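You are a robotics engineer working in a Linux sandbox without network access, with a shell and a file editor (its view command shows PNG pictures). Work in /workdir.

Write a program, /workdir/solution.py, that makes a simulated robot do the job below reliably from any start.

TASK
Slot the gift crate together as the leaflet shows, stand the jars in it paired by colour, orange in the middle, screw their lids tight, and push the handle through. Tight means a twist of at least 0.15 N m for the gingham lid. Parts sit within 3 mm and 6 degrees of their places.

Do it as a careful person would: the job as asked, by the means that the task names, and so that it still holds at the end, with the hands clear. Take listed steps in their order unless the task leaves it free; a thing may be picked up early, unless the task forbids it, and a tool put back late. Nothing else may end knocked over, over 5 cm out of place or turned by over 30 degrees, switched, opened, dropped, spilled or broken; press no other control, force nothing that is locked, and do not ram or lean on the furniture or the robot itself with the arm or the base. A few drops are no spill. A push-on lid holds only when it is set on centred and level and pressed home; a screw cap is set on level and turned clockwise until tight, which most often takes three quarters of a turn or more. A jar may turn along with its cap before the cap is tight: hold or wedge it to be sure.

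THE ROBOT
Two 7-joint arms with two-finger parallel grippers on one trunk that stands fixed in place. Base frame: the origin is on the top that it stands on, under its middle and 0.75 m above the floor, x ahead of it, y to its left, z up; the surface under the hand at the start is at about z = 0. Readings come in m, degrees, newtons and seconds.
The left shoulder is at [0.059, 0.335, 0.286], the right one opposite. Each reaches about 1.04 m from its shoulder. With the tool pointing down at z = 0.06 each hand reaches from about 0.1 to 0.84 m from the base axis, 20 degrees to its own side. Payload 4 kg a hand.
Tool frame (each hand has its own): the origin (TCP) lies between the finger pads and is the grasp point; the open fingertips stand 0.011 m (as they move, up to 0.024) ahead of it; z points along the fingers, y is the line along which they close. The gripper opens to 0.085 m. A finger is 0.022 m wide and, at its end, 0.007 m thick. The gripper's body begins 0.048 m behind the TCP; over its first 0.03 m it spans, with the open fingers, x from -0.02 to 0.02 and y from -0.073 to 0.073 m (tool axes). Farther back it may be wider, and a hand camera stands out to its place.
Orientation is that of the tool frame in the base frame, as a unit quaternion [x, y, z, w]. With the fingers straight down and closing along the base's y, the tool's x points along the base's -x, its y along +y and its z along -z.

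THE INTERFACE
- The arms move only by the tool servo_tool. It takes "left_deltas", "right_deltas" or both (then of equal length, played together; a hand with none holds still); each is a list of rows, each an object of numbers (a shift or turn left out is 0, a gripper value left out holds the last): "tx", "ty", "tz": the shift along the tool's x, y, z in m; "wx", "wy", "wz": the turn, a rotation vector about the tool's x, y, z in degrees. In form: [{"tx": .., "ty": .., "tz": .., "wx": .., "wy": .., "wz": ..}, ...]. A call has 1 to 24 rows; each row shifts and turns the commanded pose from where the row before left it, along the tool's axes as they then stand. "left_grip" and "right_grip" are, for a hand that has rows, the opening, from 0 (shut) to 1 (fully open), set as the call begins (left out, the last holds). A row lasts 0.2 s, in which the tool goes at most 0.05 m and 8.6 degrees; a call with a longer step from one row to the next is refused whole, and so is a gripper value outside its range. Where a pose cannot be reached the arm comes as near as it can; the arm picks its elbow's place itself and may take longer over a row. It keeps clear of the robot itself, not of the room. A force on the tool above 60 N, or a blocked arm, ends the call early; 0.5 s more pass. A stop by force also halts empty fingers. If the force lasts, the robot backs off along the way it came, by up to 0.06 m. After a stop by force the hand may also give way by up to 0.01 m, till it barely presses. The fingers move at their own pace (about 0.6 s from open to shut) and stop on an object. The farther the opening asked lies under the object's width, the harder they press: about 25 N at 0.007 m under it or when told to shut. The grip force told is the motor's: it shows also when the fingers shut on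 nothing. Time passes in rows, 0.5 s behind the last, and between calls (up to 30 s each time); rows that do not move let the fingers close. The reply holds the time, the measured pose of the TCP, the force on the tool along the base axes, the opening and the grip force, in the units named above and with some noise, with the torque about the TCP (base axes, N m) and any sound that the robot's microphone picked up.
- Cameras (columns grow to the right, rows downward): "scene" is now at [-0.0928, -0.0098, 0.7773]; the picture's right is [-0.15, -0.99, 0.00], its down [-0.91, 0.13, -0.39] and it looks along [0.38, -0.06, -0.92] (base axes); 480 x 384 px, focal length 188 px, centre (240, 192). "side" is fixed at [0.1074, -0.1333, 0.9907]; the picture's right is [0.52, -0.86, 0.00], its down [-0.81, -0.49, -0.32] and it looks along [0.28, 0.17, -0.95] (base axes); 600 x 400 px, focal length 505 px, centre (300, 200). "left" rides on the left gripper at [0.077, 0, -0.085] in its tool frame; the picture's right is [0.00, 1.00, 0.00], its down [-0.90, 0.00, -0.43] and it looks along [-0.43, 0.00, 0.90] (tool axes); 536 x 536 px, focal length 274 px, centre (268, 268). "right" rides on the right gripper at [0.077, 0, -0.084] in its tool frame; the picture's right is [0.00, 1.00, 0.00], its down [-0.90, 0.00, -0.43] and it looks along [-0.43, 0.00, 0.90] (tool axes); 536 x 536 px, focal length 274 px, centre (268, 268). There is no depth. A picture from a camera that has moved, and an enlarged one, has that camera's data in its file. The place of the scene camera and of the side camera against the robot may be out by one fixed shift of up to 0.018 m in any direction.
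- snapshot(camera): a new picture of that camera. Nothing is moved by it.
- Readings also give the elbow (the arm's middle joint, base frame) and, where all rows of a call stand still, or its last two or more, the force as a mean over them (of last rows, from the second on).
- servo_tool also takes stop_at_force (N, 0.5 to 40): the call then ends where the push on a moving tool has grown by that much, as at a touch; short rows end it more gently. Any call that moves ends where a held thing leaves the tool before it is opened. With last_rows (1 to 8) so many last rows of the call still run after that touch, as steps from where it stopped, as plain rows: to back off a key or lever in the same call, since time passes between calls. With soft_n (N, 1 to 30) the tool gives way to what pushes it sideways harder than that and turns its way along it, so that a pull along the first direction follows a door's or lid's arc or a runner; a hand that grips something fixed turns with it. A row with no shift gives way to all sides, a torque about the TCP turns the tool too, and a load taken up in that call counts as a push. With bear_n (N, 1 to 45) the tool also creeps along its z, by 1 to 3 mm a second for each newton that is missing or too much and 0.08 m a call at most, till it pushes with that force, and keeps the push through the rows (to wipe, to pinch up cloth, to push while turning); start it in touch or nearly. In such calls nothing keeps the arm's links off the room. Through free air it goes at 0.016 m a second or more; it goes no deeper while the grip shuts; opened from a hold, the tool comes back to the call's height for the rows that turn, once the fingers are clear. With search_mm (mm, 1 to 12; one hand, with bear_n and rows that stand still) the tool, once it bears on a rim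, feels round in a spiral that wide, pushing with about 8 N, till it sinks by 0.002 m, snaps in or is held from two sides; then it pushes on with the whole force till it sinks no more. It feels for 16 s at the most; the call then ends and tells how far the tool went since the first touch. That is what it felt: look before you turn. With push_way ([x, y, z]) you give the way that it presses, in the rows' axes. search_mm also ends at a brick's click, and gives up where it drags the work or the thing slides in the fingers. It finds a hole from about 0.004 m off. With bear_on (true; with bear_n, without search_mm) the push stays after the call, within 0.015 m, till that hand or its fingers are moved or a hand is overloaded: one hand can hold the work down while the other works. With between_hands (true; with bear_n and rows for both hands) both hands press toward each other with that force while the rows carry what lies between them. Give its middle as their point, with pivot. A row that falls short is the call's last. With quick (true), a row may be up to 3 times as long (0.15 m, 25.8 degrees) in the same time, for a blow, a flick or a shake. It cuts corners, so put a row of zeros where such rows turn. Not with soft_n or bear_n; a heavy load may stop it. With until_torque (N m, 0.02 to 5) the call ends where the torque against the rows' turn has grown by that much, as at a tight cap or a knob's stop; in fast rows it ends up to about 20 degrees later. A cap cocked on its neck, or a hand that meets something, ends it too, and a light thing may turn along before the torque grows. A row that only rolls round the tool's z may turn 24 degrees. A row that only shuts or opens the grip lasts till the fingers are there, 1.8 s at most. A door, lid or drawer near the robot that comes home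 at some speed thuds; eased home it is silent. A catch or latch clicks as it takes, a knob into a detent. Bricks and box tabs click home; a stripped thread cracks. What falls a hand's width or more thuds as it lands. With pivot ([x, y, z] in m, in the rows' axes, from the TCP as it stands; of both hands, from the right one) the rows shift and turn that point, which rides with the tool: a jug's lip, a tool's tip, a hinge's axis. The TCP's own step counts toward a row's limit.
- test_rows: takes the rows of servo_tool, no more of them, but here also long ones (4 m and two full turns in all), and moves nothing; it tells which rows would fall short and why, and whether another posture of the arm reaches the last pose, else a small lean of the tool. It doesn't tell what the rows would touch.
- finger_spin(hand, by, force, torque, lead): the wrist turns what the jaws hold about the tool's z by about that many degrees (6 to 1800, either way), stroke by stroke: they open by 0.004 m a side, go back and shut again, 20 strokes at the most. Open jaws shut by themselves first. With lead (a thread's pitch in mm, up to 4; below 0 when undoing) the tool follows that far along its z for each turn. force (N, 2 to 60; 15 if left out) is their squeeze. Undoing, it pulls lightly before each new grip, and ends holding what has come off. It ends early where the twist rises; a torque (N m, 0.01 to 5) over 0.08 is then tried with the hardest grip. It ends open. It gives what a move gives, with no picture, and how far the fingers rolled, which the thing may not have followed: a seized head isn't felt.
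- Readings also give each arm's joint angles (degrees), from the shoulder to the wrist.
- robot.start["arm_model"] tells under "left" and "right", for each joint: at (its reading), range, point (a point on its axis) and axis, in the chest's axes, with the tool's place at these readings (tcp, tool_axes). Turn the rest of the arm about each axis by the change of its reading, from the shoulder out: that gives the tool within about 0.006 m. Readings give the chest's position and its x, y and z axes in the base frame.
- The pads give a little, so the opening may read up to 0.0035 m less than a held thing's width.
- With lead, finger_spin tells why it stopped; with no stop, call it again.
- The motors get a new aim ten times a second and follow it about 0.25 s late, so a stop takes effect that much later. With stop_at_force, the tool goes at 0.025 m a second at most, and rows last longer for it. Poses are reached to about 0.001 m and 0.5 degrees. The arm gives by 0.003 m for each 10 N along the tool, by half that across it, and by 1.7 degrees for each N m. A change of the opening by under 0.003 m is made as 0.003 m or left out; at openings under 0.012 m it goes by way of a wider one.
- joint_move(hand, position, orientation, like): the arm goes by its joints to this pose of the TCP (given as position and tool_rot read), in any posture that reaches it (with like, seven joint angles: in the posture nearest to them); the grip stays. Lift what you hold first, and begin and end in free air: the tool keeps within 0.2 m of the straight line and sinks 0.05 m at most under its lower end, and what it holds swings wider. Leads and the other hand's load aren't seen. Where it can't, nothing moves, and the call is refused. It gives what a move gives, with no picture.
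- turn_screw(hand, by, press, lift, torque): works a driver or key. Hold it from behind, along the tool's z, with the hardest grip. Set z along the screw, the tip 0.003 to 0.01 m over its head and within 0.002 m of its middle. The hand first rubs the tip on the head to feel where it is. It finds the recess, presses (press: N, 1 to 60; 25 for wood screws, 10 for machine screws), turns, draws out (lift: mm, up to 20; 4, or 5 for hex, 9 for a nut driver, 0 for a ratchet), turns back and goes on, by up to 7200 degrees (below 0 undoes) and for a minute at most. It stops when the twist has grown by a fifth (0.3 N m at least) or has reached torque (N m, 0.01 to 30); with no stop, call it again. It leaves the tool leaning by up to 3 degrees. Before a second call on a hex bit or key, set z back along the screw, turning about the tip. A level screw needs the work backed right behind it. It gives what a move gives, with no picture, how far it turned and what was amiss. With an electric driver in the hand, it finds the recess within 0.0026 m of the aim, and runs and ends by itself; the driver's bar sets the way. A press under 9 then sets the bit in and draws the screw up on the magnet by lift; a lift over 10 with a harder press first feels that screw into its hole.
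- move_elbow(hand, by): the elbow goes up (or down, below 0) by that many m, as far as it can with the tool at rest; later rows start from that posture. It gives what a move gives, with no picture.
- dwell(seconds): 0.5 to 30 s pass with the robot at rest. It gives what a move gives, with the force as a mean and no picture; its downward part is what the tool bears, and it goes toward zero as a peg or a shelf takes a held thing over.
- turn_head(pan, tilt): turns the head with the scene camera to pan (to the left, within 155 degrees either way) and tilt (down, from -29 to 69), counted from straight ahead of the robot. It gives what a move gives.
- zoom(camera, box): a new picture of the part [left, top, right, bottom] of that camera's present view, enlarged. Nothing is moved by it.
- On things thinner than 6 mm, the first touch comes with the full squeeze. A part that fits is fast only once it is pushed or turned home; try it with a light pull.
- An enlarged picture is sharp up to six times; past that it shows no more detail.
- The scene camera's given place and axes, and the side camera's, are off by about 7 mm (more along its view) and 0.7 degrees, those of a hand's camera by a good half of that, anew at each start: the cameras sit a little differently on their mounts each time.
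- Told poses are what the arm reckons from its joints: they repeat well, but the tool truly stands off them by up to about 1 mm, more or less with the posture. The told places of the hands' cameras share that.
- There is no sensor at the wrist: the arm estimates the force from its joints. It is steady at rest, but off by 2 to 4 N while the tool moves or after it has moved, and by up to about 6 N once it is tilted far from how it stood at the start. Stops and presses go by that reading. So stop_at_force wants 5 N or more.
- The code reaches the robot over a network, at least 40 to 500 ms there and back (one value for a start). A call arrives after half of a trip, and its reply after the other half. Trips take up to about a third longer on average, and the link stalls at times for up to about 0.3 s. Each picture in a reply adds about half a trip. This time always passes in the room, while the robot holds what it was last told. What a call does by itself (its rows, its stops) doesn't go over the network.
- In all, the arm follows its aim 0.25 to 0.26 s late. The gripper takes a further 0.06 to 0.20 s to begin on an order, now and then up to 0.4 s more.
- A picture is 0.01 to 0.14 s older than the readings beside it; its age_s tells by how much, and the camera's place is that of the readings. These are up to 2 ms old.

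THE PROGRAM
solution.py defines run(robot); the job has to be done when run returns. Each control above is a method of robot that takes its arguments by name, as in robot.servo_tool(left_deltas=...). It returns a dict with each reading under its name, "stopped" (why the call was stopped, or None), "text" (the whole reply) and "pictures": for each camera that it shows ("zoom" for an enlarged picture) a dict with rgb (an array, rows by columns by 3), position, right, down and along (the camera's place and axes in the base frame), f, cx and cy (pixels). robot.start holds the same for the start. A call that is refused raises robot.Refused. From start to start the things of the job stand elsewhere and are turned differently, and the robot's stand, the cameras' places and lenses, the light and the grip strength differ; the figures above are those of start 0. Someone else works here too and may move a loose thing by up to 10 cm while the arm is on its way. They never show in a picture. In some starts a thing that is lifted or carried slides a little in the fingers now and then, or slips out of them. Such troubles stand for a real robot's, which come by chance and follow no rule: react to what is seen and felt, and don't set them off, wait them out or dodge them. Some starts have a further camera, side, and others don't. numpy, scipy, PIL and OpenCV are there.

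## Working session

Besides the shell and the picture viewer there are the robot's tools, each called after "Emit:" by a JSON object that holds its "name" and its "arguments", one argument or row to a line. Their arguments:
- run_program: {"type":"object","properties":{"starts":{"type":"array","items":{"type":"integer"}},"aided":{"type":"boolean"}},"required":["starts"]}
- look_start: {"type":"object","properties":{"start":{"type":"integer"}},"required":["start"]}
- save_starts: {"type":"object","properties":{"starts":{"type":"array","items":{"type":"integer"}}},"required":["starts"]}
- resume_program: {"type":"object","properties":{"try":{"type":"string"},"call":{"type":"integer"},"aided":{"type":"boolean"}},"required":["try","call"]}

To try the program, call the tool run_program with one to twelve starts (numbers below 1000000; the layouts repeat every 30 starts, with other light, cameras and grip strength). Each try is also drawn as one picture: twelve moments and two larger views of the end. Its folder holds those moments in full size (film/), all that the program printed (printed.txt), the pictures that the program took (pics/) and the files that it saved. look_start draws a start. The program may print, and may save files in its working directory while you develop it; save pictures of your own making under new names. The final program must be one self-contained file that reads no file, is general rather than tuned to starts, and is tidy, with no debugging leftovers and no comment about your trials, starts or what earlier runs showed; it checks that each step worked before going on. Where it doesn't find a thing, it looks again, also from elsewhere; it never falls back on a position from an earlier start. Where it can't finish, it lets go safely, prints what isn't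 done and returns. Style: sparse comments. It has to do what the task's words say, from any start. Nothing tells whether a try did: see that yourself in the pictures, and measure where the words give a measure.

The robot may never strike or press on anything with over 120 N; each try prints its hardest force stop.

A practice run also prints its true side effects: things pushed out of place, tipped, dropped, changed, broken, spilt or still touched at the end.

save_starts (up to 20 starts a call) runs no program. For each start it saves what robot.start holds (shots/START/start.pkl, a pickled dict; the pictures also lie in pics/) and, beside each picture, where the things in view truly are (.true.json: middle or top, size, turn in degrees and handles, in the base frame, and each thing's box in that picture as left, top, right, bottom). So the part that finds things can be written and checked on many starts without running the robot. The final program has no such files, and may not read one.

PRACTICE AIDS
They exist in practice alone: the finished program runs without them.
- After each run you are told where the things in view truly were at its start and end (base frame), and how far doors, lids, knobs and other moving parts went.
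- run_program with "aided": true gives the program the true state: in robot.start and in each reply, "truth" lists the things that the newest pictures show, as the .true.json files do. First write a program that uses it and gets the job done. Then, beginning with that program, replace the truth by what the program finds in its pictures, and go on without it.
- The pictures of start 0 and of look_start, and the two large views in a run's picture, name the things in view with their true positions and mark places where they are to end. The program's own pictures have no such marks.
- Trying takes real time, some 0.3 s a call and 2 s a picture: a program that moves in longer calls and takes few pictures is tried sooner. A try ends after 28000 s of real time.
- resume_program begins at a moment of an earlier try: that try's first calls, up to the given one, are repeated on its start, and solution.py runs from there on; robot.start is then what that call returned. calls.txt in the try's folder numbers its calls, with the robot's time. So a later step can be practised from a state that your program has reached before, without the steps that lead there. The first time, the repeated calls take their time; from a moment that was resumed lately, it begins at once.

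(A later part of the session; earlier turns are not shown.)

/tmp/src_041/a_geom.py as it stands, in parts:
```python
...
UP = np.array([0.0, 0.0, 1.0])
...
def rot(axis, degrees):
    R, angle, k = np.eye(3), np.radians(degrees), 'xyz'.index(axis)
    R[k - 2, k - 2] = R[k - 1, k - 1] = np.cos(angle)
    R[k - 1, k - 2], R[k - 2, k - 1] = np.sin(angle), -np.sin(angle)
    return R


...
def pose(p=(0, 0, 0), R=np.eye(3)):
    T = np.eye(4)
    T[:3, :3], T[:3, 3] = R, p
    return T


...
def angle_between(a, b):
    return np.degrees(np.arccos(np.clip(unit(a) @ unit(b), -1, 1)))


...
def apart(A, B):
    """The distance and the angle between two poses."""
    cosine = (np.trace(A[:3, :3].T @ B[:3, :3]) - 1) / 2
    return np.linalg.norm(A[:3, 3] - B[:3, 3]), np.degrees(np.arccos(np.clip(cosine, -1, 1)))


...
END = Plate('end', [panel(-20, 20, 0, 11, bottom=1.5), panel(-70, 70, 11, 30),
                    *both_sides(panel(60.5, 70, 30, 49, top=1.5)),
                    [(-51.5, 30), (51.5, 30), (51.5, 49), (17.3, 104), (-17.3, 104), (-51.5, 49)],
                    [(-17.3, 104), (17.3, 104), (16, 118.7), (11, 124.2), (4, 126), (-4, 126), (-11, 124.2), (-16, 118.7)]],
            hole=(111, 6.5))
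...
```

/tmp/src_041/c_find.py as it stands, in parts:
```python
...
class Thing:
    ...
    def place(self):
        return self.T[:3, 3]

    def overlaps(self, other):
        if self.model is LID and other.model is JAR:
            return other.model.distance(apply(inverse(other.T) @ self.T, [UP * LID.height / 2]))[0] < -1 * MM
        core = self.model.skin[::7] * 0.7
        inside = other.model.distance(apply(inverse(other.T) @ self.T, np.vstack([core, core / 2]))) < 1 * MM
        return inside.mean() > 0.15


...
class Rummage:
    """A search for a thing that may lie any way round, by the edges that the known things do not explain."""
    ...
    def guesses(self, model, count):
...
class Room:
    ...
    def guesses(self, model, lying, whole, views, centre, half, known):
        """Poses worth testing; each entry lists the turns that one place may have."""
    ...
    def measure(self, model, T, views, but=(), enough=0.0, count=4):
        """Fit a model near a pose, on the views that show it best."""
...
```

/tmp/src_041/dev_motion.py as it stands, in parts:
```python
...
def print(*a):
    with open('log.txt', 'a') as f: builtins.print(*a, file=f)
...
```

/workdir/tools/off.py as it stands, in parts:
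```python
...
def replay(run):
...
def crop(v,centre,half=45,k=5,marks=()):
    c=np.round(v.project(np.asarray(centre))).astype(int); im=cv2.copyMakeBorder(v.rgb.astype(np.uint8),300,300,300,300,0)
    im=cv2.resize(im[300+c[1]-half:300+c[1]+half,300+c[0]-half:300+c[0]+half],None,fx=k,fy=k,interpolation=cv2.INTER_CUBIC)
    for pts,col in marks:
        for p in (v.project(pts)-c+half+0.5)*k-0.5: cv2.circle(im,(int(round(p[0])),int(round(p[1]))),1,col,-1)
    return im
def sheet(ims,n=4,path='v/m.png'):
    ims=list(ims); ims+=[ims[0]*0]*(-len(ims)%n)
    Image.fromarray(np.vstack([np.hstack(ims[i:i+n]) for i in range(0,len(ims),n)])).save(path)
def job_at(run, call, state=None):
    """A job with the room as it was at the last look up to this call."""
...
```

View /workdir/v/m.png

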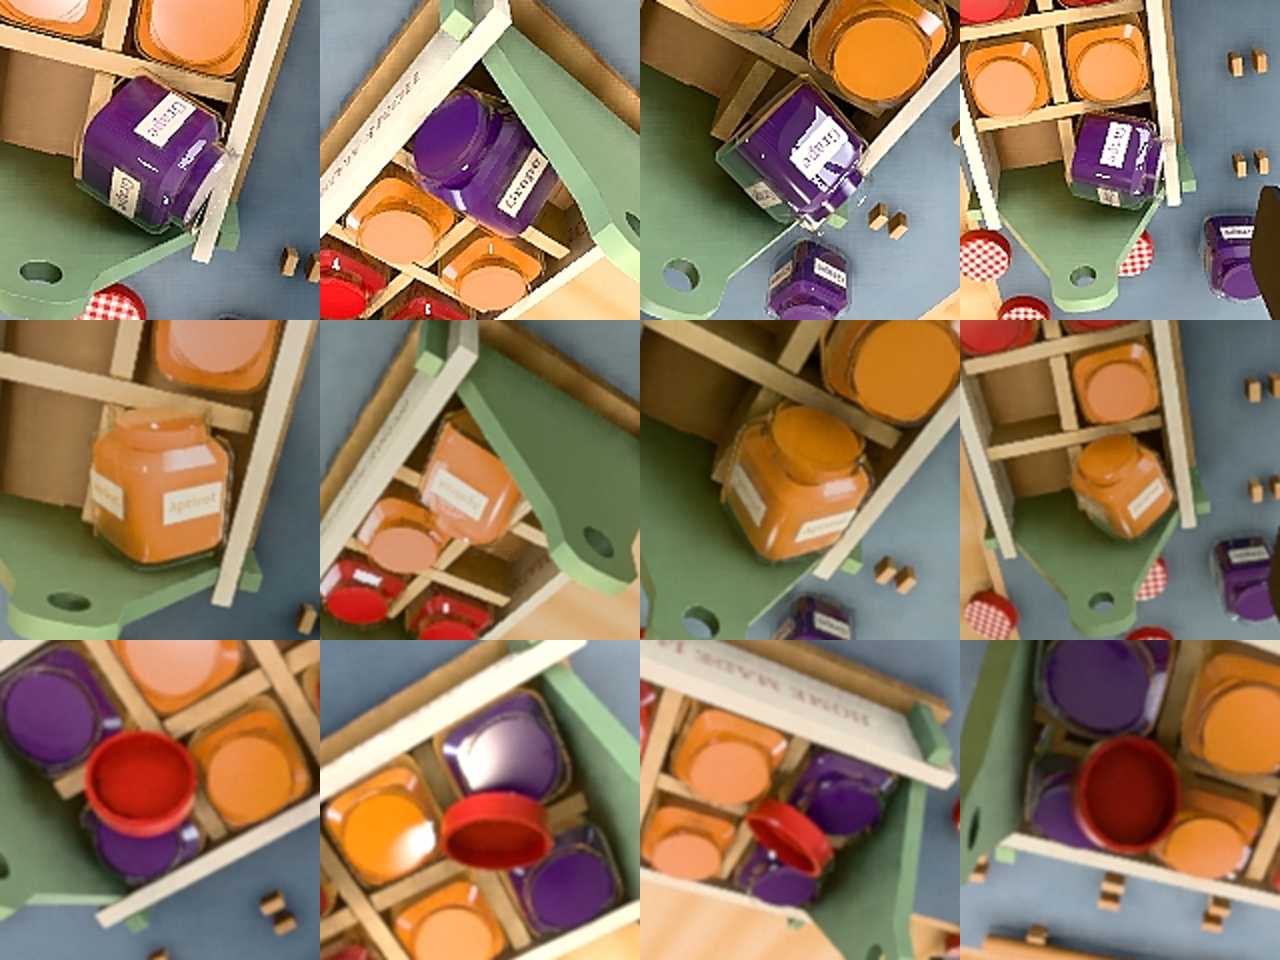

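```bash
cd /workdir && awk '/DROPPING/{p++} p>=1&&p<=2' runs/041_start126/log.txt | grep "found\|seen\|plan\|TROUBLE\|===\|DROPP\|grip\|stopped" | cut -c1-125 | awk '!/ plan /||(++m%3==1)' | head -40; cat tools/feas.py; sed -n '/^def hand(/,/^$/p;/^def fingers(/,/^$/p;/^def tip_reach/,/^$/p;/^def gap(/,/^$/p' src/a_geom.py; cat > tools/t3.py <<'EOF'
from off import *
ims=[]
for run,c0,p in (('runs/041_start126',66,[0.31,0.22,0.06]),('runs/041_start121',66,[0.32,0.2,0.06])):
    vs=[v for v in replay(run) if v.call>c0][1:12:3]
    ims+=[crop(v,p,150,1) for v in vs]
sheet(ims,4)
EOF
python3 tools/t3.py
```

```text
64 133 DROPPING end [292.8 235.6 134. ] y89.91 tilt 15
64 137 TROUBLE the left arm was stopped: the held thing left the tool (forced)
83 172 found end ((None [0.307 0.219 0.064] 0.47 112))
83 172 plan direct end 1.569 left [ 0.3507  0.2208  0.1333 90.1036 -0.0056  1.0664] 0.022
86 204 seen end [349.3 220.5  72. ] y90.04 tilt 1.0
89 207 seen end [349.6 220.7  70.8] y90.08 tilt 1.3
92 212   .. stopped in row 13 (left hand): the force on the tool changed by as much as was asked; the commanded   
93 213   .. stopped in row 2 (left hand): the force on the tool changed by as much as was asked; the commanded p  
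94 214 TROUBLE the end was not gripped
99 220 plan direct end 3.634 right [  0.351    0.2209   0.1325 -89.9216  -0.1618   1.3057] 0.022
103 231 seen end [349.8 220.6  72.2] y89.90 tilt 2.5
106 236 seen end [349.9 220.5  71.4] y89.96 tilt 2.7
109 241   .. stopped in row 10 (right hand): the force on the tool changed by as much as was asked; the commanded  
110 242   .. stopped in row 3 (right hand): the force on the tool changed by as much as was asked; the commanded   
111 243 TROUBLE the end was not gripped
116 249 plan direct end 5.441 left [  0.3528   0.2205   0.1331 269.9584  -0.0026   2.6895] 0.022
120 257 seen end [350.6 220.8  73.5] y90.14 tilt 2.6
123 260 seen end [350.5 220.9  73. ] y90.13 tilt 2.6
126 264   .. stopped in row 11 (left hand): the force on the tool changed by as much as was asked; the commanded   
127 265   .. stopped in row 3 (left hand): the force on the tool changed by as much as was asked; the commanded p  
128 267 TROUBLE the end was not gripped
133 274 plan direct end 8.935 right [  0.3533   0.2074   0.1348 -89.8809  -0.4817   2.5386] 0.022
137 284 seen end [349.6 220.5  72.2] y90.05 tilt 2.6
140 286 seen end [349.8 220.1  71. ] y89.94 tilt 2.8
143 292   .. stopped in row 13 (right hand): the force on the tool changed by as much as was asked; the commanded  
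144 293   .. stopped in row 3 (right hand): the force on the tool changed by as much as was asked; the commanded   
145 294 TROUBLE the end was not gripped
150 301 plan direct end 9.92 left [  0.3528   0.2072   0.1343  90.2408 -11.7051   2.7639] 0.022
154 308 seen end [350.5 220.2  71.7] y90.09 tilt 2.6
157 311 seen end [350.6 220.3  70.6] y90.06 tilt 2.7
160 315   .. stopped in row 11 (left hand): the force on the tool changed by as much as was asked; the commanded   
161 316   .. stopped in row 3 (left hand): the force on the tool changed by as much as was asked; the commanded p  
162 318 TROUBLE the end was not gripped
167 326 plan direct end 12.18 right [  0.3536   0.233    0.134  -90.231   11.9979   2.7014] 0.022
171 335 seen end [349.9 220.3  71.8] y89.99 tilt 2.5
174 340 seen end [349.9 220.3  71.7] y89.96 tilt 2.6
177 344   .. stopped in row 12 (right hand): the force on the tool changed by as much as was asked; the commanded  
178 346   .. stopped in row 3 (right hand): the force on the tool changed by as much as was asked; the commanded   
179 347 TROUBLE the end was not gripped
184 355 plan direct end 12.94 left [ 0.3528  0.2329  0.1351 89.6884 12.0484  2.5847] 0.022
"""feas.py part [cases] : which plan each dropped thing gets"""
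from cases import *
LOGS=[]; S.trace=lambda *a: LOGS.append(a)
cs=cases(sorted(glob.glob('runs/034*')))
OLD={}
for f in glob.glob('v/rum_*.pkl'): OLD.update(pickle.load(open(f,'rb')))
def setup(k):
    c=cs[k]; d=pickle.load(open(c['run']+'/looks.pkl','rb'))
    l=[l for l in d['looks'] if l['call'] in c['calls']][-7:][0]
    rb=Rb(); rb.start=pickle.load(open('shots/0/start.pkl','rb')); job=Job(rb); job.room=R(l['things'],c['run']+'/state0.pkl')
    for a in job.arms: a.stance=a.park; a.tool=frame_of(a.park)
    n,T,sc,jam=OLD[k][0]; t=Thing(S.MODELS[n],T,sc); t.jam=jam; job.room.things.append(t)
    for s in job.steps:
        s.thing=next((x for x in job.room.things if x.seat is not None and x.model is s.model and np.linalg.norm(x.seat[:3,3]-s.seat[:3,3])<0.01),None)
    step=next(s for s in job.steps if s.model is t.model and s.jam==t.jam and not s.thing)
    return job,t,step
if __name__=='__main__':
  for k,c in enumerate(cs):
    if not OLD.get(k) or (len(sys.argv)>2 and str(k) not in sys.argv[2:]) or (len(sys.argv)==2 and k%2!=int(sys.argv[1])): continue
    job,t,step=setup(k); t0=time.time(); LOGS.clear()
    try:
        arm,g=Planner(job.room,t,job.goals(step)).choose(job.arms); how='%s %.0f lean %.0f w%.0f'%(LOGS[-1][1],LOGS[-1][3],angle_between((t.T@g.G)[:3,2],-UP),g.width*1000)
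    except Trouble: how='NONE'
    print(k,t.model.name.split()[0],'%.2f'%t.score,(t.place*100).round().astype(int),'z%.0f y%.0f'%(angle_between(t.T[:3,2],UP),angle_between(t.T[:3,1],UP)),how,'%.0fs'%(time.time()-t0),flush=True)
def gap(a, A, b, B, within):
    """The distance between two posed solids, as far as it is less than within."""
    pairs = [(a, b, inverse(B) @ A), (b, a, inverse(A) @ B)]
    for one, other, T in pairs:
        corners = apply(T, one.corners)
        if (corners.min(0) > other.corners.max(0) + within).any() or (corners.max(0) < other.corners.min(0) - within).any():
            return within
    least = within
    for one, other, T in pairs:
        points = apply(T, one.skin)
        points = points[((points > other.corners.min(0) - within) & (points < other.corners.max(0) + within)).all(1)]
        least = other.distance(points).min(initial=least)
    return least

def tip_reach(opening):
    return (linkage(opening)[1] + 44.6) * MM

def fingers(opening):
    """The part of a hand that its own camera sees."""
    return gripper_at(round(opening / MM), False)

def hand(opening):
    return gripper_at(round(opening / MM), True)
```

View /workdir/v/m.png

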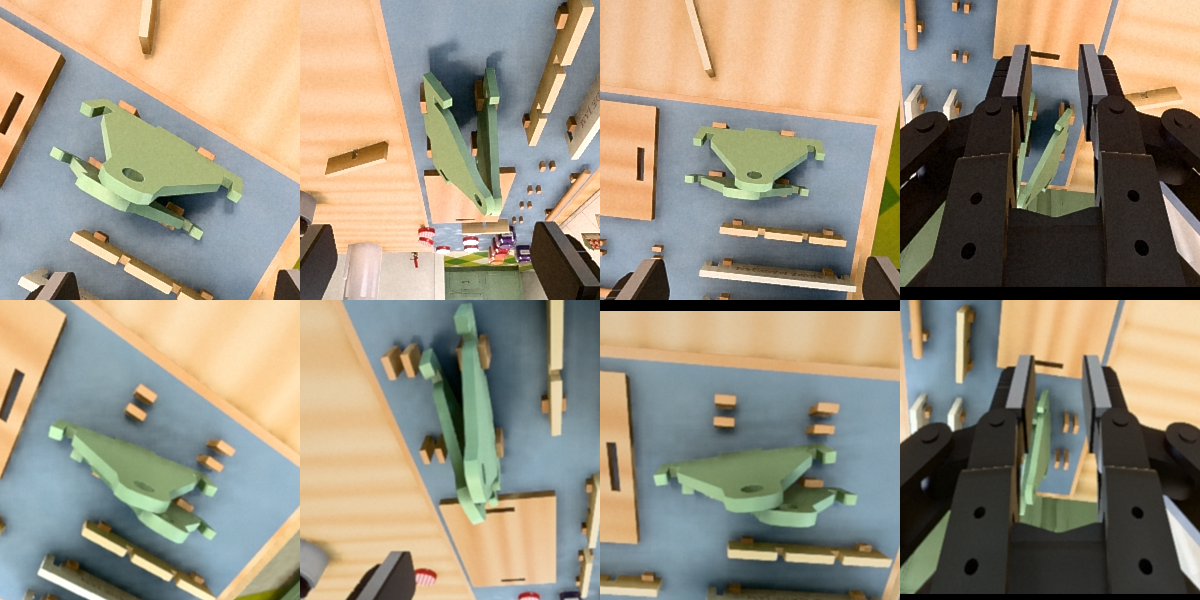

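```bash
cd /workdir && sed -n '/^class Thing/,/^class Crate/p;/^def distinct/,/^$/p' src/c_find.py; cat tools/cases.py | head -30; cat > tools/t3.py <<'EOF'
from off import *
np.set_printoptions(precision=3,suppress=True)
for run,c,n,T0 in (('runs/041_start126',83,7,pose([0.318,0.22,0.07],rot('y',25)@rot('z',90))),('runs/041_start121',81,7,pose([0.335,0.197,0.075],rot('y',10)@rot('z',100)))):
    job,vs=job_at(run,c); vs=vs[-n:]; room=job.room; print([v.call for v in vs])
    print([(t.place,round(t.score,2)) for t in room.things if t.model is END])
    t=room.measure(END,T0,vs,(),0.9,7); print('true?',t.score,t.place,angle_between(t.T[:3,2],UP),[t.overlaps(o) for o in room.things if o.model is END])
    r=Rummage(room,vs,t.place[:2],0.2,room.things); g=r.guesses(END,14)
    for T in g:
        m=room.measure(END,T,vs,count=7); print('  ',np.round(min((apart(T@pose(R=k),t.T) for k in END.turns),key=lambda a:a[1]),3),'%.2f'%m.score,end=';')
    print()
EOF
python3 tools/t3.py
```

```text
class Thing:
    """Something on the table. Once it is part of the crate, seat is its pose in the crate's frame."""

    def __init__(self, model, T, score=1.0):
        self.model, self.T, self.score = model, T, score
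        self.jam = self.seat = None
        self.tries = 0

    @property
    def place(self):
        return self.T[:3, 3]

    def overlaps(self, other):
        if self.model is LID and other.model is JAR:
            return other.model.distance(apply(inverse(other.T) @ self.T, [UP * LID.height / 2]))[0] < -1 * MM
        core = self.model.skin[::7] * 0.7
        inside = other.model.distance(apply(inverse(other.T) @ self.T, np.vstack([core, core / 2]))) < 1 * MM
        return inside.mean() > 0.15


class Crate:
def distinct(things, known, least, most):
    """The best few fits that overlap neither each other nor a known thing."""
    kept = []
    for thing in sorted(things, key=lambda thing: -thing.score):
        if thing.score > least and len(kept) < most and not any(map(thing.overlaps, known + kept)):
            kept.append(thing)
    return kept

"""Drop cases: the views taken after each drop."""
from off import *
import glob, functools, os
@functools.lru_cache(2)
def views_of(run): return replay(run)
def cases(runs):
    out=[]
    for run in runs:
        d=pickle.load(open(run+'/looks.pkl','rb')); marks=[int(l.split()[0]) for l in open(run+'/log.txt') if '=== step' in l or '=== end' in l]
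        for x in d['drops'] or []:
            end=min([m for m in marks if m>x['call']]+[1e9])
            calls=[l['call'] for l in d['looks'] if x['call']<l['call']<=end]
            out.append(dict(x,run=run,calls=calls))
    return out
def case_views(c): return [v for v in views_of(c['run']) if v.call in c['calls']]
def case_truth(c):
    vs=case_views(c); before=[v for v in views_of(c['run']) if v.call<c['call']]
    now={}
    for v in vs:
        for t in v.info['truth'] or []:
            if c['name'] in t['name'] and (not c['jam'] or c['jam'] in t['name']): now[tuple(np.round(t['centre'],3))]=t
    known=[T[:3,3] for n,T,s,j,seat in vs[0].info['things']['things'] if n==c['name']] if vs else []
    return [t for t in now.values() if all(np.linalg.norm(t['centre']-k)>0.012 for k in known)]
if __name__=='__main__':
    for k,c in enumerate(cases(sorted(glob.glob(sys.argv[1])))):
        print(k,c['run'][5:],c['call'],c['name'],c['T'][:3,3].round(2),len(c['calls']),[(np.round(t['centre'],3).tolist(),t.get('tilt')) for t in case_truth(c)])
[71, 73, 75, 77, 79, 81, 83]
[(array([0.348, 0.221, 0.072]), np.float64(0.89))]
true? 0.502642067441545 [0.318 0.231 0.078] 31.635300588015372 [np.False_]
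   [  0.085 125.39 ] 0.01;   [  0.064 120.675] 0.00;   [0.003 8.613] 0.58;   [  0.057 156.705] 0.00;   [  0.031 129.57 ] 0.39;   [ 0.069 23.467] 0.01;   [ 0.064 17.525] 0.01;   [  0.026 107.8  ] 0.42;   [  0.03  115.443] 0.37;   [  0.041 119.149] 0.12;   [  0.037 119.226] 0.19;   [  0.036 109.136] 0.04;   [ 0.013 12.116] 0.34;   [  0.044 139.666] 0.02;
[69, 71, 73, 75, 77, 79, 81]
[(array([0.35 , 0.219, 0.072]), np.float64(0.82))]
true? 0.7749004901242089 [0.336 0.197 0.072] 10.12186029707029 [np.False_]
   [  0.158 111.264] 0.03;   [  0.16  123.776] 0.03;   [  0.161 129.691] 0.02;   [  0.158 133.11 ] 0.03;   [  0.161 115.513] 0.02;   [  0.151 127.112] 0.03;   [  0.151 124.516] 0.01;   [  0.158 117.428] 0.02;   [  0.157 111.828] 0.02;   [  0.165 132.46 ] 0.02;   [  0.155 113.564] 0.03;   [  0.145 108.564] 0.02;   [  0.15  147.384] 0.02;   [  0.148 128.699] 0.01;
```

```bash
cd /workdir; ls; wc -l src/*; diff -rq src /tmp/src_041; cat tools/build.py
```

```text
pics
runs
shots
solution.py
src
start0
tools
v
   433 src/a_geom.py
   199 src/b_fit.py
    51 src/base0.py
   576 src/c_find.py
   184 src/d_arm.py
    81 src/dev_motion.py
   196 src/e_plan.py
   959 src/f_job.py
    18 src/run_hand.py
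    26 src/run_survey.py
   118 src/z_debug.py
  2841 total
"""build.py dev [resume state file] | final"""
import sys, glob, re, os
text=''.join(open(f).read() for f in sorted(glob.glob('/workdir/src/[a-y]_*.py')))
if sys.argv[1]=='dev':
    text+=open('/workdir/src/z_debug.py').read()+'RESUME = %r\n'%(('/workdir/'+sys.argv[2]) if len(sys.argv)>2 else None)
    text+='DROP = %s\nGATHER = %s\nSEED = %s\n'%(os.environ.get('DROP','{}'),os.environ.get('GATHER','0'),os.environ.get('SEED','0'))
else:
    lines=[l for l in text.split('\n') if not l.endswith('# dbg')]
    text='\n'.join(l[4:-len('  # dedent')] if l.endswith('# dedent') else l for l in lines)
compile(text,'solution.py','exec')
open('/workdir/solution.py','w').write(text); print(len(text.split('\n')),'lines')
```

```bash
cd /workdir; cat src/f_job.py | head -520
```

```text
# ---------------------------------------------------------------- the job

class Step:
    """A part's seat in the crate's frame and the way there: offsets x, y, z in mm and a yaw. The first is for looking."""

    def __init__(self, name, model, place, yaw=0, via=(), jam=None, under=None):
        self.name, self.model, self.via, self.jam, self.under = name, model, np.array(via, float), jam, under
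        self.seat = pose(np.multiply(place, MM), rot('z', yaw))
        self.thing, self.done = None, False
        # For a lid: degrees turned clockwise in all, and back again since it got tight.
        self.turned, self.eased = 0.0, None


def leaflet_steps():
    cells = [(x, y, jam) for y, jam in ((56, 'cherry'), (0, 'apricot'), (-56, 'grape')) for x in (28, -28)]
    jars = [Step(jam + ' jar', JAR, (x, y, 47), 0, [(0, -y / 5, 64, 0), (0, 0, 58, 0)], jam) for x, y, jam in cells]
    return [*(Step('end', END, (0, y, 73), 0, [(0, 0, 28, 0)]) for y in (-84, 84)),
            *(Step('side', SIDE, (x, 0, 40), 90, [(0, 0, 50, 0)]) for x in (-56, 56)),
            Step('long divider', LONG, (0, 0, 36), 90, [(0, 0, 52, 35), (0, 0, 42, 22), (0, 0, 6, 20), (0, 0, 6, 0)]),
            *(Step('short divider', SHORT, (0, y, 36), 0, [(0, 0, 50, 0)]) for y in (-28, 28)),
            *jars,
            *(Step(jam + ' lid', LID, (x, y, 73.5), 0, [(0, -y / 5, 35, 0), (0, 0, 14, 0)], under=jar)
              for (x, y, jam), jar in zip(cells, jars)),
            Step('handle', HANDLE, (0, 0, 121))]


class Lowering:
    """A hand that brings the held part over its seat, looks, and sets it in."""

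    def __init__(self, job, arm, step, seat):
        self.job, self.room, self.arm, self.part, self.step, self.seat = job, job.room, arm, arm.held, step, seat

    def stance(self, x, y, z, yaw=0):
        goal = self.room.frame @ shifted(self.seat, np.array([x, y, z]) * MM, rot('z', yaw))
        return self.arm.stance_for(goal @ inverse(self.arm.in_hand))

    def above(self, rise, turn=0):
        return self.stance(*self.step.via[0] + [0, 0, rise, turn])

    def look(self, rise, turn=0, doubt=False):
        self.job.travel(self.arm, self.above(rise, turn))
        view = self.arm.look()
        doubt |= not self.job.check_grip(self.arm, view)
        self.job.find_crate(view)
        if doubt and self.part.model is not LID:
            self.job.sight(self.arm, view)
        return view

    def press(self, *path):
        """Go along a path till the part bears. Returns how many mm too high it stops."""
        self.arm.feel(*path, force=5.5 if self.part.model is LID else 8)
        trace('lowered', (self.part.place[2] - (self.room.frame @ self.seat)[2, 3]) / MM); compare('lowered', self.part)  # dbg
        return (self.part.place[2] - (self.room.frame @ self.seat)[2, 3]) / MM

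    def descend(self, x, y):
        path = [self.stance(*offset + [x, y, 0, 0]) for offset in self.step.via]
        self.arm.move(path[0], path[0], step=0.01)
        return path, self.press(*path[1:], self.stance(x, y, -2.5))

    def give_up(self, path):
        self.arm.move(*[stance for stance in path[::-1] if stance[2] > self.arm.stance[2]] or [path[0]], step=0.01)

    def set_part(self):
        """Where the part catches, look again and try beside."""
        for attempt, (x, y) in enumerate(((0, 0), (0, 0), (1.5, 0), (-1.5, 0), (0, 1.5), (0, -1.5))):
            self.look(30, doubt=attempt > 0 or self.part.model is not JAR)
            self.look(0)
            path, high = self.descend(x, y)
            if high < (9 if self.part.model is JAR else 4):
                return
            self.give_up(path)
        raise Trouble(f'the {self.part.model.name} catches')

    def find_neck(self):
        """Measure the jar from several sides: from one, the foot of its neck can pass for the top."""
        turns = [turn for turn in (-65, 65, -125, 125) if self.job.is_free(self.arm, self.above(55, turn), 0.012)]
        views = [self.look(55, turn) for turn in (*turns[:2], 0)]
        self.look(0)
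        jar = self.step.under.thing
        self.room.locate_jar(jar, views)
        compare('jar', jar)  # dbg
        self.seat[:2, 3] = jar.seat[:2, 3]

    def set_lid(self):
        """Feel for the neck from just above its rim. A lid that rests on the rim tips in the fingers, away from the neck."""
        arm, aim, lowest = self.arm, np.zeros(3), 4.5
        round_about = iter([*ring(1.6, 0, 6)[[1, 4, 2, 5, 0, 3]], *ring(3.1, 0, 8)])
        self.find_neck()
        path, high = self.descend(0, 0)
        for _ in range(14):
            seen = self.job.check_grip(arm, arm.look(free=False))
            lean = self.room.frame[:3, :3].T @ self.part.T[:3, 2] * [1, 1, 0]
            tilt = angle_between(self.part.T[:3, 2], UP)
            if tilt < 3.5 and high < 1.5 and (seen or high < 0.9):
                return
            if tilt < 3.5 and high < lowest - 0.3:
                lowest, high = high, self.press(arm.stance - np.r_[UP * (high + 2.5) * MM, 0, 0, 0])
                continue
            aim, lowest = next(round_about) if tilt < 3.5 else aim - 1.6 * unit(lean), 4.5
            if high > 7.5 or tilt > 16 or self.job.clearance(arm, self.stance(*aim), but=[self.part, self.step.under.thing]) < 0.3 * MM:
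                break
            arm.move(arm.stance + np.r_[UP * (9 - high) * MM, 0, 0, 0], *[self.stance(*aim + 9 * UP)] * 2, step=0.004)
            high = self.press(self.stance(*aim - 2.5 * UP))
        self.give_up(path)
        raise Trouble('the lid catches')


class Strokes:
    """A hand that turns a lid on its jar, stroke by stroke between two yaws, and follows the lid by its checks."""

    def __init__(self, room, arm, step, low, high):
        self.room, self.arm, self.step, self.lid, self.low, self.high = room, arm, step, step.thing, low, high

    def above(self, yaw, rise):
        return np.r_[self.lid.place + UP * (tip_reach(LID_WIDTH) + rise), yaw, 0, 0]

    def rise(self, angle):
        """How the lid moves along the thread when it turns anticlockwise by an angle."""
        turned = self.step.turned
        return UP * LEAD / 360 * (min(turned, THREAD) - min(turned - angle, THREAD)) * (self.step.eased is None)

    def follow(self, expected):
        """See how far the lid has turned."""
        view, near = self.arm.look(free=False), self.room.nearby(LID, self.lid.T, [self.lid])
        angle = weave(view, self.lid.T @ pose(R=rot('z', expected)), near)
        if angle is None or not -3.5 * MM < self.arm.opening - LID_WIDTH < 2 * MM:
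            raise Trouble('the lid is not between the fingers')
        went = expected + angle
        self.lid.seat = shifted(self.lid.seat, self.rise(went), rot('z', went))
        self.lid.T, self.step.turned = self.room.frame @ self.lid.seat, self.step.turned - went
        if self.step.eased is not None:
            self.step.eased += went
        return went

    def take_hold(self, yaw):
        self.arm.move(self.above(yaw, 0.045), self.above(yaw, 0.02), step=0.02, opening=LID_WIDTH + 0.009)
        if self.arm.feel(self.above(yaw, 0)) and self.arm.tool[2, 3] > self.above(yaw, 1 * MM)[2]:
            raise Trouble('the fingers do not get round the lid')
        self.arm.shut()

    def leave(self):
        self.arm.let_go(LID_RELEASE)
        self.arm.move(*[self.arm.backed(0.045)] * 3, step=0.02)

    def stroke(self, by):
        """Turn anticlockwise by so many degrees at most. Returns how far the fingers and the lid went."""
        arm = self.arm
        first, last = (self.low, self.high) if by > 0 else (self.high, self.low)
        if abs(last - arm.stance[3]) < min(abs(by), 6):
            arm.let_go(LID_RELEASE)
            arm.move(*[np.r_[arm.stance[:3], first, 0, 0]] * 2)
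            arm.shut()
        by = np.sign(by) * min(abs(by), abs(last - arm.stance[3]))
        arm.move(*[arm.stance + np.r_[self.rise(by), by, 0, 0]] * 3, turn=5)
        went = self.follow(by / 2)
        trace('stroke', by, went, self.step.turned, arm.opening, 'twist', arm.twist); compare('stroke', self.lid)  # dbg
        return by, went

    def turn(self, by):
        for _ in range(12):
            by -= self.stroke(by)[1]
            if abs(by) < 2:
                return

    def twist(self):
        """The twist on the lid, measured as what the reading loses when the fingers open."""
        holding = self.arm.twist
        self.arm.let_go(LID_RELEASE)
        twist = holding - self.arm.twist
        trace('twist', twist)  # dbg
        self.arm.shut()
        return twist

    def screw(self):
        """Turn clockwise, near the end in short turns, till the twist is well over what counts as tight."""
        step, lag, twists = self.step, 0.0, [0.0]
        for _ in range(45):
            moved, went = self.stroke(-7 if lag else -max(THREAD + 19 - step.turned, 7))
            lag = lag + went - moved if went - moved > 2.5 else 0.0
            if lag > 4 or step.turned > THREAD + 22:
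                twists.append(self.twist())
            if np.mean(twists[-2:]) > TIGHT + 0.06 or lag > 24:
                break
        else:
            raise Trouble('the lid does not get tight')
        if step.turned < THREAD - 30:
            self.turn(step.turned + 30)
            self.arm.move(self.arm.backed(5 * MM), step=0.005)
            self.arm.feel(self.arm.backed(-7 * MM), force=5.5)
            step.turned, self.lid.seat[2, 3] = 0.0, step.seat[2, 3]
            raise Trouble('the lid was cocked on its neck')
        if max(twists) < TIGHT + 0.02:
            raise Trouble('the fingers slip before the lid is tight')
        step.eased = 0.0


class Threading:
    """A hand that holds the handle by one end and feeds it through both holes, while the other hand sights its tip."""

    def __init__(self, job, arm, seat):
        self.job, self.room, self.arm, self.handle, self.seat = job, job.room, arm, arm.held, seat
        self.tip = np.array([0, 0, -np.sign(arm.grasp.G[2, 3]) * HANDLE.height / 2])
        self.way = unit(seat[:3, :3] @ self.tip)
        self.near, self.far = sorted((step.thing for step in job.steps if step.model is END), key=lambda end: end.seat[:3, 3] @ self.way)

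    def stance(self, short, rise=0.0):
        return self.arm.stance_for(self.room.frame @ shifted(self.seat, UP * rise - self.way * short) @ inverse(self.arm.in_hand))

    def depth(self, end):
        """How far the tip is past the face by which it enters an end."""
        return (apply(self.handle.T, self.tip) - end.place) @ self.room.frame[:3, :3] @ self.way + END.thickness / 2

    def ahead(self, distance):
        return self.arm.stance + np.r_[unit(self.handle.T[:3, :3] @ self.tip) * distance, 0, 0, 0]

    def hole_in(self, view, end):
        T, score = best_fit(END, end.T, [view], (3, 3, 3, 2, 0.5, 0.5), self.room.others(end), end.T[:3, :3], 0.7)
        trace('end', score, (apply(T, END.hole) - apply(end.T, END.hole)) * 1000)  # dbg
        if score < 0.45:
            raise Trouble('the crate\'s end is not to be seen')
        return apply(T, END.hole)

    def watch(self, end, turn=0):
        """Bring the free hand over an end, on the side of it that is nearer or, with a turn, on the other."""
        free = self.arm.other
        yaws = sorted(heading(self.room.frame[:3, 0]) + np.array([0, 180]), key=lambda yaw: abs(wrap(yaw - free.stance[3] - turn)))
        return self.job.view_of(free, apply(end.T, END.hole), yaws, 0.19, -5, -8)

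    def sight(self, end):
        """Note how the handle lies against this end's hole, as seen from both sides."""
        views = []
        for turn in (0, 180):
            view = self.watch(end, turn)
            view.move(pose(apply(end.T, END.hole) - self.hole_in(view, end)))
            views.append(view)
        before = self.handle.T
        T, score = best_fit(HANDLE, before, views, (2, 2, 3, 1.6, 1.6, 0), self.room.others(self.handle), before[:3, :3], 0.7)
        trace('tip', score, (apply(T, self.tip) - apply(before, self.tip)) * 1000); compare('handle', Thing(HANDLE, T))  # dbg
        if score < 0.4:
            raise Trouble('the handle is not to be seen')
        self.handle.T, self.arm.in_hand = T, inverse(self.arm.tool) @ T

    def aim_at(self, end):
        """Set the tip before the hole; for the far one by swinging the handle about the near one."""
        for _ in range(4):
            self.sight(end)
            tip, pivot, hole = apply(self.handle.T, self.tip), apply(self.near.T, END.hole), apply(end.T, END.hole)
            if end is self.near:
                goal, miss = self.stance(0.18), np.cross(hole - tip, self.room.frame[:3, 1])
            else:
                turn = np.cross(unit(tip - pivot), unit(hole - pivot))
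                goal = self.arm.stance_for(pose(pivot, spin(turn)) @ pose(-pivot) @ frame_of(self.ahead(-3.5 * MM - self.depth(end))))
                miss = turn * 0.16
            self.arm.move(goal, goal, goal, step=0.005)
            trace('miss', miss * 1000, self.depth(end))  # dbg
            if np.linalg.norm(miss) < 1 * MM:
                return

    def enter(self, end):
        """Push the tip through an end. If it catches, the force rises or the end gives way."""
        for _ in range(4):
            self.aim_at(end)
            before = self.hole_in(self.arm.other.look(), end)
            caught = self.arm.feel(self.ahead(12 * MM - self.depth(end)), force=6)
            view = self.arm.other.look()
            self.job.find_crate(view)
            pushed = np.linalg.norm(self.hole_in(view, end) - before)
            trace('entered', caught, pushed, self.depth(end)); compare('entered', self.handle)  # dbg
            if pushed < 3 * MM and (not caught or self.depth(end) > 9 * MM):
                return
            self.arm.move(self.ahead(-8 * MM - self.depth(end)), step=0.005)
        raise Trouble('the handle catches')

    def pass_holes(self):
        self.job.find_crate(self.watch(self.near))
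        if self.depth(self.near) < 9 * MM:
            self.enter(self.near)
        if self.depth(self.far) < 9 * MM:
            self.watch(self.far)
            if self.arm.feel(self.ahead(-8 * MM - self.depth(self.far)), force=10):
                raise Trouble('the handle sticks')
            self.enter(self.far)
        self.job.park(self.arm.other)

    def draw_out(self):
        """Take the handle out again. If it has left the fingers, it stays in the near hole."""
        free = self.arm.other
        free.attempt(free.backed(0.06))
        if self.arm.holds():
            self.arm.attempt(self.ahead(-max(self.depth(self.near) + 0.02, 0)), step=0.01)
        if not self.arm.holds() and self.room.threaded(self.handle):
            self.arm.let_go(self.arm.grasp.entry)
        self.job.park(free)


class Job:
    def __init__(self, robot):
        self.robot = robot
        self.arms = left, right = Arm(robot, 'left'), Arm(robot, 'right')
        left.other, right.other = right, left
        self.steps, self.room, self.lost, self.searches = leaflet_steps(), None, None, 0
        self.failures, self.offers = [], []

    def work(self):
        if not restore(self):  # dbg
            self.get_bearings()  # dedent
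        for step in self.steps:
            if step.done: continue  # dbg
            checkpoint(self, step)  # dbg
            self.carry_out(step)
        checkpoint(self, None)  # dbg
        self.inspect()

    # Moving about

    def clearance(self, arm, stance, opening=None, but=()):
        tool = frame_of(stance)
        moving = [(hand(arm.opening if opening is None else opening), tool)]
        moving += [(arm.held.model, tool @ arm.in_hand)] if arm.held and arm.held not in but else []
        around = self.room.others(arm.held, *but) + [(thing.model, thing.T) for thing in self.room.fixtures]
        around.append((hand(arm.other.opening), arm.other.tool))
        return min(gap(*one, *other, 0.02) for one in moving for other in around)

    def travel(self, arm, goal, opening=None):
        """Go to a stance, by way of the parking place if the arm has to be unwound."""
        why = None if arm.wound_up(goal) else arm.attempt(*self.route(arm, goal, opening), opening=opening)
        if arm.wound_up(arm.park if why == 'out of reach' else goal):
            arm.attempt(*self.route(arm, arm.park, opening), opening=opening)
            arm.unwind()
            why = arm.attempt(*self.route(arm, goal, opening))
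        if why == 'out of reach':
            arm.raise_elbow()
            why = arm.attempt(*self.route(arm, goal, opening))
        arm.check(why)

    def route(self, arm, goal, opening):
        """The way to a stance, as high up as it takes to pass everything."""
        start, widest = arm.stance, max(arm.opening, opening or 0)

        def through(stances):
            stances = arm.line(stances, 0.04, 8.4)[1:-1]
            return arm.line([*(arm.eased(stance) if min(np.abs(stance - end)[:3].max() for end in (start, goal)) > 0.02 else stance
                               for stance in stances), goal], 0.04, 8.4)[1:]

        path = through(arm.arc(start, goal))
        if self.room:
            need = max(0.9 * min(self.clearance(arm, stance, widest) for stance in (start, goal)), 6 * MM)
            for height in np.arange(max(start[2], goal[2]), 0.42, 0.025):
                if all(self.clearance(arm, stance, widest) > need for stance in path):
                    break
                up, over = (np.r_[stance[:2], height, stance[3:]] for stance in (start, goal))
                path = through([up, up, *arm.arc(up, over), over, goal])
        return [*path, goal]

    def park(self, arm):
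        if not arm.parked():
            self.travel(arm, arm.park)

    def hover(self, arm, goal, opening):
        """The nearest free stance from which the hand can go straight to the goal."""
        stances = [arm.backed(distance, goal) for distance in np.arange(0.06, 0.2, 0.015)]
        return next((stance for stance in stances if self.clearance(arm, stance, opening) > 0.012), stances[-1])

    def is_free(self, arm, stance, margin):
        return arm.reaches(stance) and not arm.cramped(stance) and (not self.room or self.clearance(arm, stance) > margin)

    def vantage(self, arm, target, yaws, distance=0.2, pitch=0, high=15):
        for lean, extra in ((0, 0), (0, 0.04), (20, 0), (0, 0.08), (-15, 0.04), (20, 0.08), (0, 0.14), (35, 0.08)):
            for yaw in yaws:
                stance = arm.aim(target, distance + extra, yaw, pitch + lean, high)
                if self.is_free(arm, stance, 0.018):
                    return stance
        return None

    def view_of(self, arm, target, yaws, distance=0.2, pitch=0, high=15):
        stance = self.vantage(arm, target, yaws, distance, pitch, high)
        if stance is None:
            raise Trouble('no place to look from')
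        self.travel(arm, stance)
        return arm.look()

    # Looking round

    def get_bearings(self):
        for arm in self.arms:
            self.travel(arm, arm.park, 0.085)
        views, base = [], self.spot_base()
        for arm in self.arms:
            self.park(arm.other)
            own = []
            for turn in (0, 35):
                for yaw, pitch, beside in ((10, 0, -0.09), (10, 0, 0.09), (90, 0, 0), (170, 15, 0.09), (170, -15, -0.09), (250, 0, 0)):
                    yaw = arm.side * (yaw - turn)
                    own.append(self.view_of(arm, base[:3, 3] + rot('z', yaw)[:, 1] * beside * arm.side, [yaw], 0.28, pitch))
                found, score = calibrate(own, base)
                trace('calibrated', arm.name, score, found[:3, 3], arm.mount.error[:3, 3])  # dbg
                if score > 0.7:
                    break
                base = self.spot_base(arm)
            else:
                raise Trouble(f'the {arm.name} camera could not be calibrated')
            base = found
            views += own + self.scan(arm, base[:3, 3], 0)
        self.room = Room(views, base)
        self.take_stock(views)

    def spot_base(self, arm=None):
        arm = arm or self.arms[0]
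        for x, y, yaw in ((0.32, 0, 90), (0.32, 0, 180), (0.42, 0.1, 10), (0.3, -0.1, 140)):
            view = self.view_of(arm, np.array([x, y, MAT]), [arm.side * yaw], 0.34)
            base, score = find_base(view, (x, y), (0.25, 0.25))
            if score > 0.65:
                return base
        raise Trouble('the crate\'s base is not to be seen')

    def scan(self, arm, middle, turn):
        """Pictures of this arm's half of the table."""
        sights = ((0.19, 0.08, 200, 0), (0.16, 0.25, 180, 10), (-0.04, 0.27, 180, -5), (0.08, 0.27, 90, 10), (0.02, 0.3, 20, -10))
        views = []
        for x, y, yaw, pitch in sights:
            stance = arm.eased(arm.aim(np.array([middle[0] + x, middle[1] + y * arm.side, MAT]), 0.34, (yaw + turn) * arm.side, pitch))
            if arm.reaches(stance):
                self.travel(arm, stance, 0.085)
                views.append(arm.look())
        return views

    def take_stock(self, views, tumbled=()):
        """Add the things that the room lacks, also any that lie askew near the given places. Returns doubtful finds."""
        kinds, doubts = [END, SIDE, HANDLE, LONG, SHORT, JAR, LID], []
        for thorough, (rank, model) in product((False, True), enumerate(kinds)):
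            missing = sum(step.model is model for step in self.steps) - sum(thing.model is model for thing in self.room.things)
            if missing and not (thorough and model in (END, JAR, LID)):
                # A part of a long plate can pass for a shorter one.
                shorter = [thing for thing in self.room.things if thing.seat is None and thing.model in kinds[rank + 1:5]]
                found = self.room.search(model, views, missing, but=shorter, thorough=thorough)
                for place in () if thorough else tumbled:
                    found = distinct(found + self.room.rummage(model, views, place), [], 0.3, missing + 2)
                trace('found', model.name, [(t.jam, t.place.round(3), round(t.score, 2), round(angle_between(t.T[:3, 2], UP))) for t in found]) if len(tumbled) else 0  # dbg
                sure = [thing for thing in found[:missing] if thing.score > SURE]
                doubts = [thing for thing in doubts if thing.model is not model] + found[len(sure):]
                self.room.things = [thing for thing in self.room.things if thing not in shorter or not any(map(thing.overlaps, sure))] + sure
        trace('stock', [(t.model.name, t.jam, t.place.round(3), round(t.score, 2)) for t in self.room.things if t.seat is None])  # dbg
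        return doubts

    def look_about(self, place, turn, distance=0.28, slanted=False):
        """Pictures of a place from several sides."""
        arm = self.arms[int(place[1] < 0)]
        self.park(arm.other)
        target = np.r_[place[:2], MAT]
        sights = [(arm.side * (yaw + turn), 0) for yaw in (30, 120, 210)]
        sights += [(heading(target - arm.shoulder) + arm.side * (yaw + turn / 3), -20) for yaw in (290, 205, 115, 30)] * slanted
        stances = [self.vantage(arm, target, [yaw], distance, pitch) for yaw, pitch in sights]
        views = []
        for stance in (stance for stance in stances if stance is not None):
            self.travel(arm, stance, 0.085)
            views.append(arm.look())
        return views

    def recount(self, place, turn, distance=0.28):
        """Look all round a place where something fell or went missing; what lay there may have been knocked aside."""
        views = self.look_about(place, turn, distance, slanted=True)
        if len(views) < 2:
            return []
        for thing in list(self.room.things):
            if thing.seat is None and np.linalg.norm((thing.place - place)[:2]) < 0.15:
                self.room.track(thing, views)
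        known = list(self.room.things)
        doubts = self.take_stock(views, [place])
        for thing in self.room.things:
            thing.tries -= thing not in known
        return doubts

    def find(self, step):
        """The loose things that suit a step; looks for one that was lost, and all over the table if none is known."""
        def suited():
            return [thing for thing in self.room.things if thing.model is step.model and thing.jam == step.jam and thing.seat is None]

        def follow_up(doubts):
            for doubt in [doubt for doubt in doubts if doubt.model is step.model][:2]:
                if not suited():
                    self.recount(doubt.place, turn + 25, 0.23)

        turn = (0, 45, -45, 20)[self.searches % 4]
        if self.lost is not None:
            place, self.lost, self.searches = self.lost, None, self.searches + 1
            follow_up(self.recount(place, turn))
        if not suited():
            self.searches += 1
            views = self.look_about(self.room.frame[:3, 3], turn)
            for arm in self.arms:
                self.park(arm.other)
                views += self.scan(arm, self.room.frame[:3, 3], turn)
            follow_up(self.take_stock(views, box((-0.13, 0.13), (-0.29, 0, 0.29), (0,)) + np.r_[self.room.centre, 0]))
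        if not suited():
            raise Trouble(f'no {step.name} is to be found')
        return suited()

    def find_crate(self, view):
        if not self.room.track_crate([view]):
            raise Trouble('the crate is not where it was')

    # Taking

    def goals(self, step):
        if step.model is HANDLE:
            return [self.room.frame @ step.seat @ pose([0, -way * 0.007, 0], rot('z', -90 * way) @ rot('y', -90)) @ pose(R=turn)
                    for way in (1, -1) for turn in (np.eye(3), rot('x', 180))]
        return [self.room.frame @ step.seat @ pose(R=turn) for turn in step.model.turns]

    def plan(self, step, thing, views=(), before=None):
        for _ in range(6):
            arm, grasp = Planner(self.room, thing, self.goals(step), views, self.failures, before).choose(self.arms)
            self.park(arm.other)
            goal = arm.stance_for(thing.T @ grasp.G)
            hover = self.hover(arm, goal, grasp.entry)
            if arm.can_follow([*self.route(arm, hover, grasp.entry), goal]):
                return arm, grasp, hover
            self.failures.append((arm, frame_of(goal)))
```

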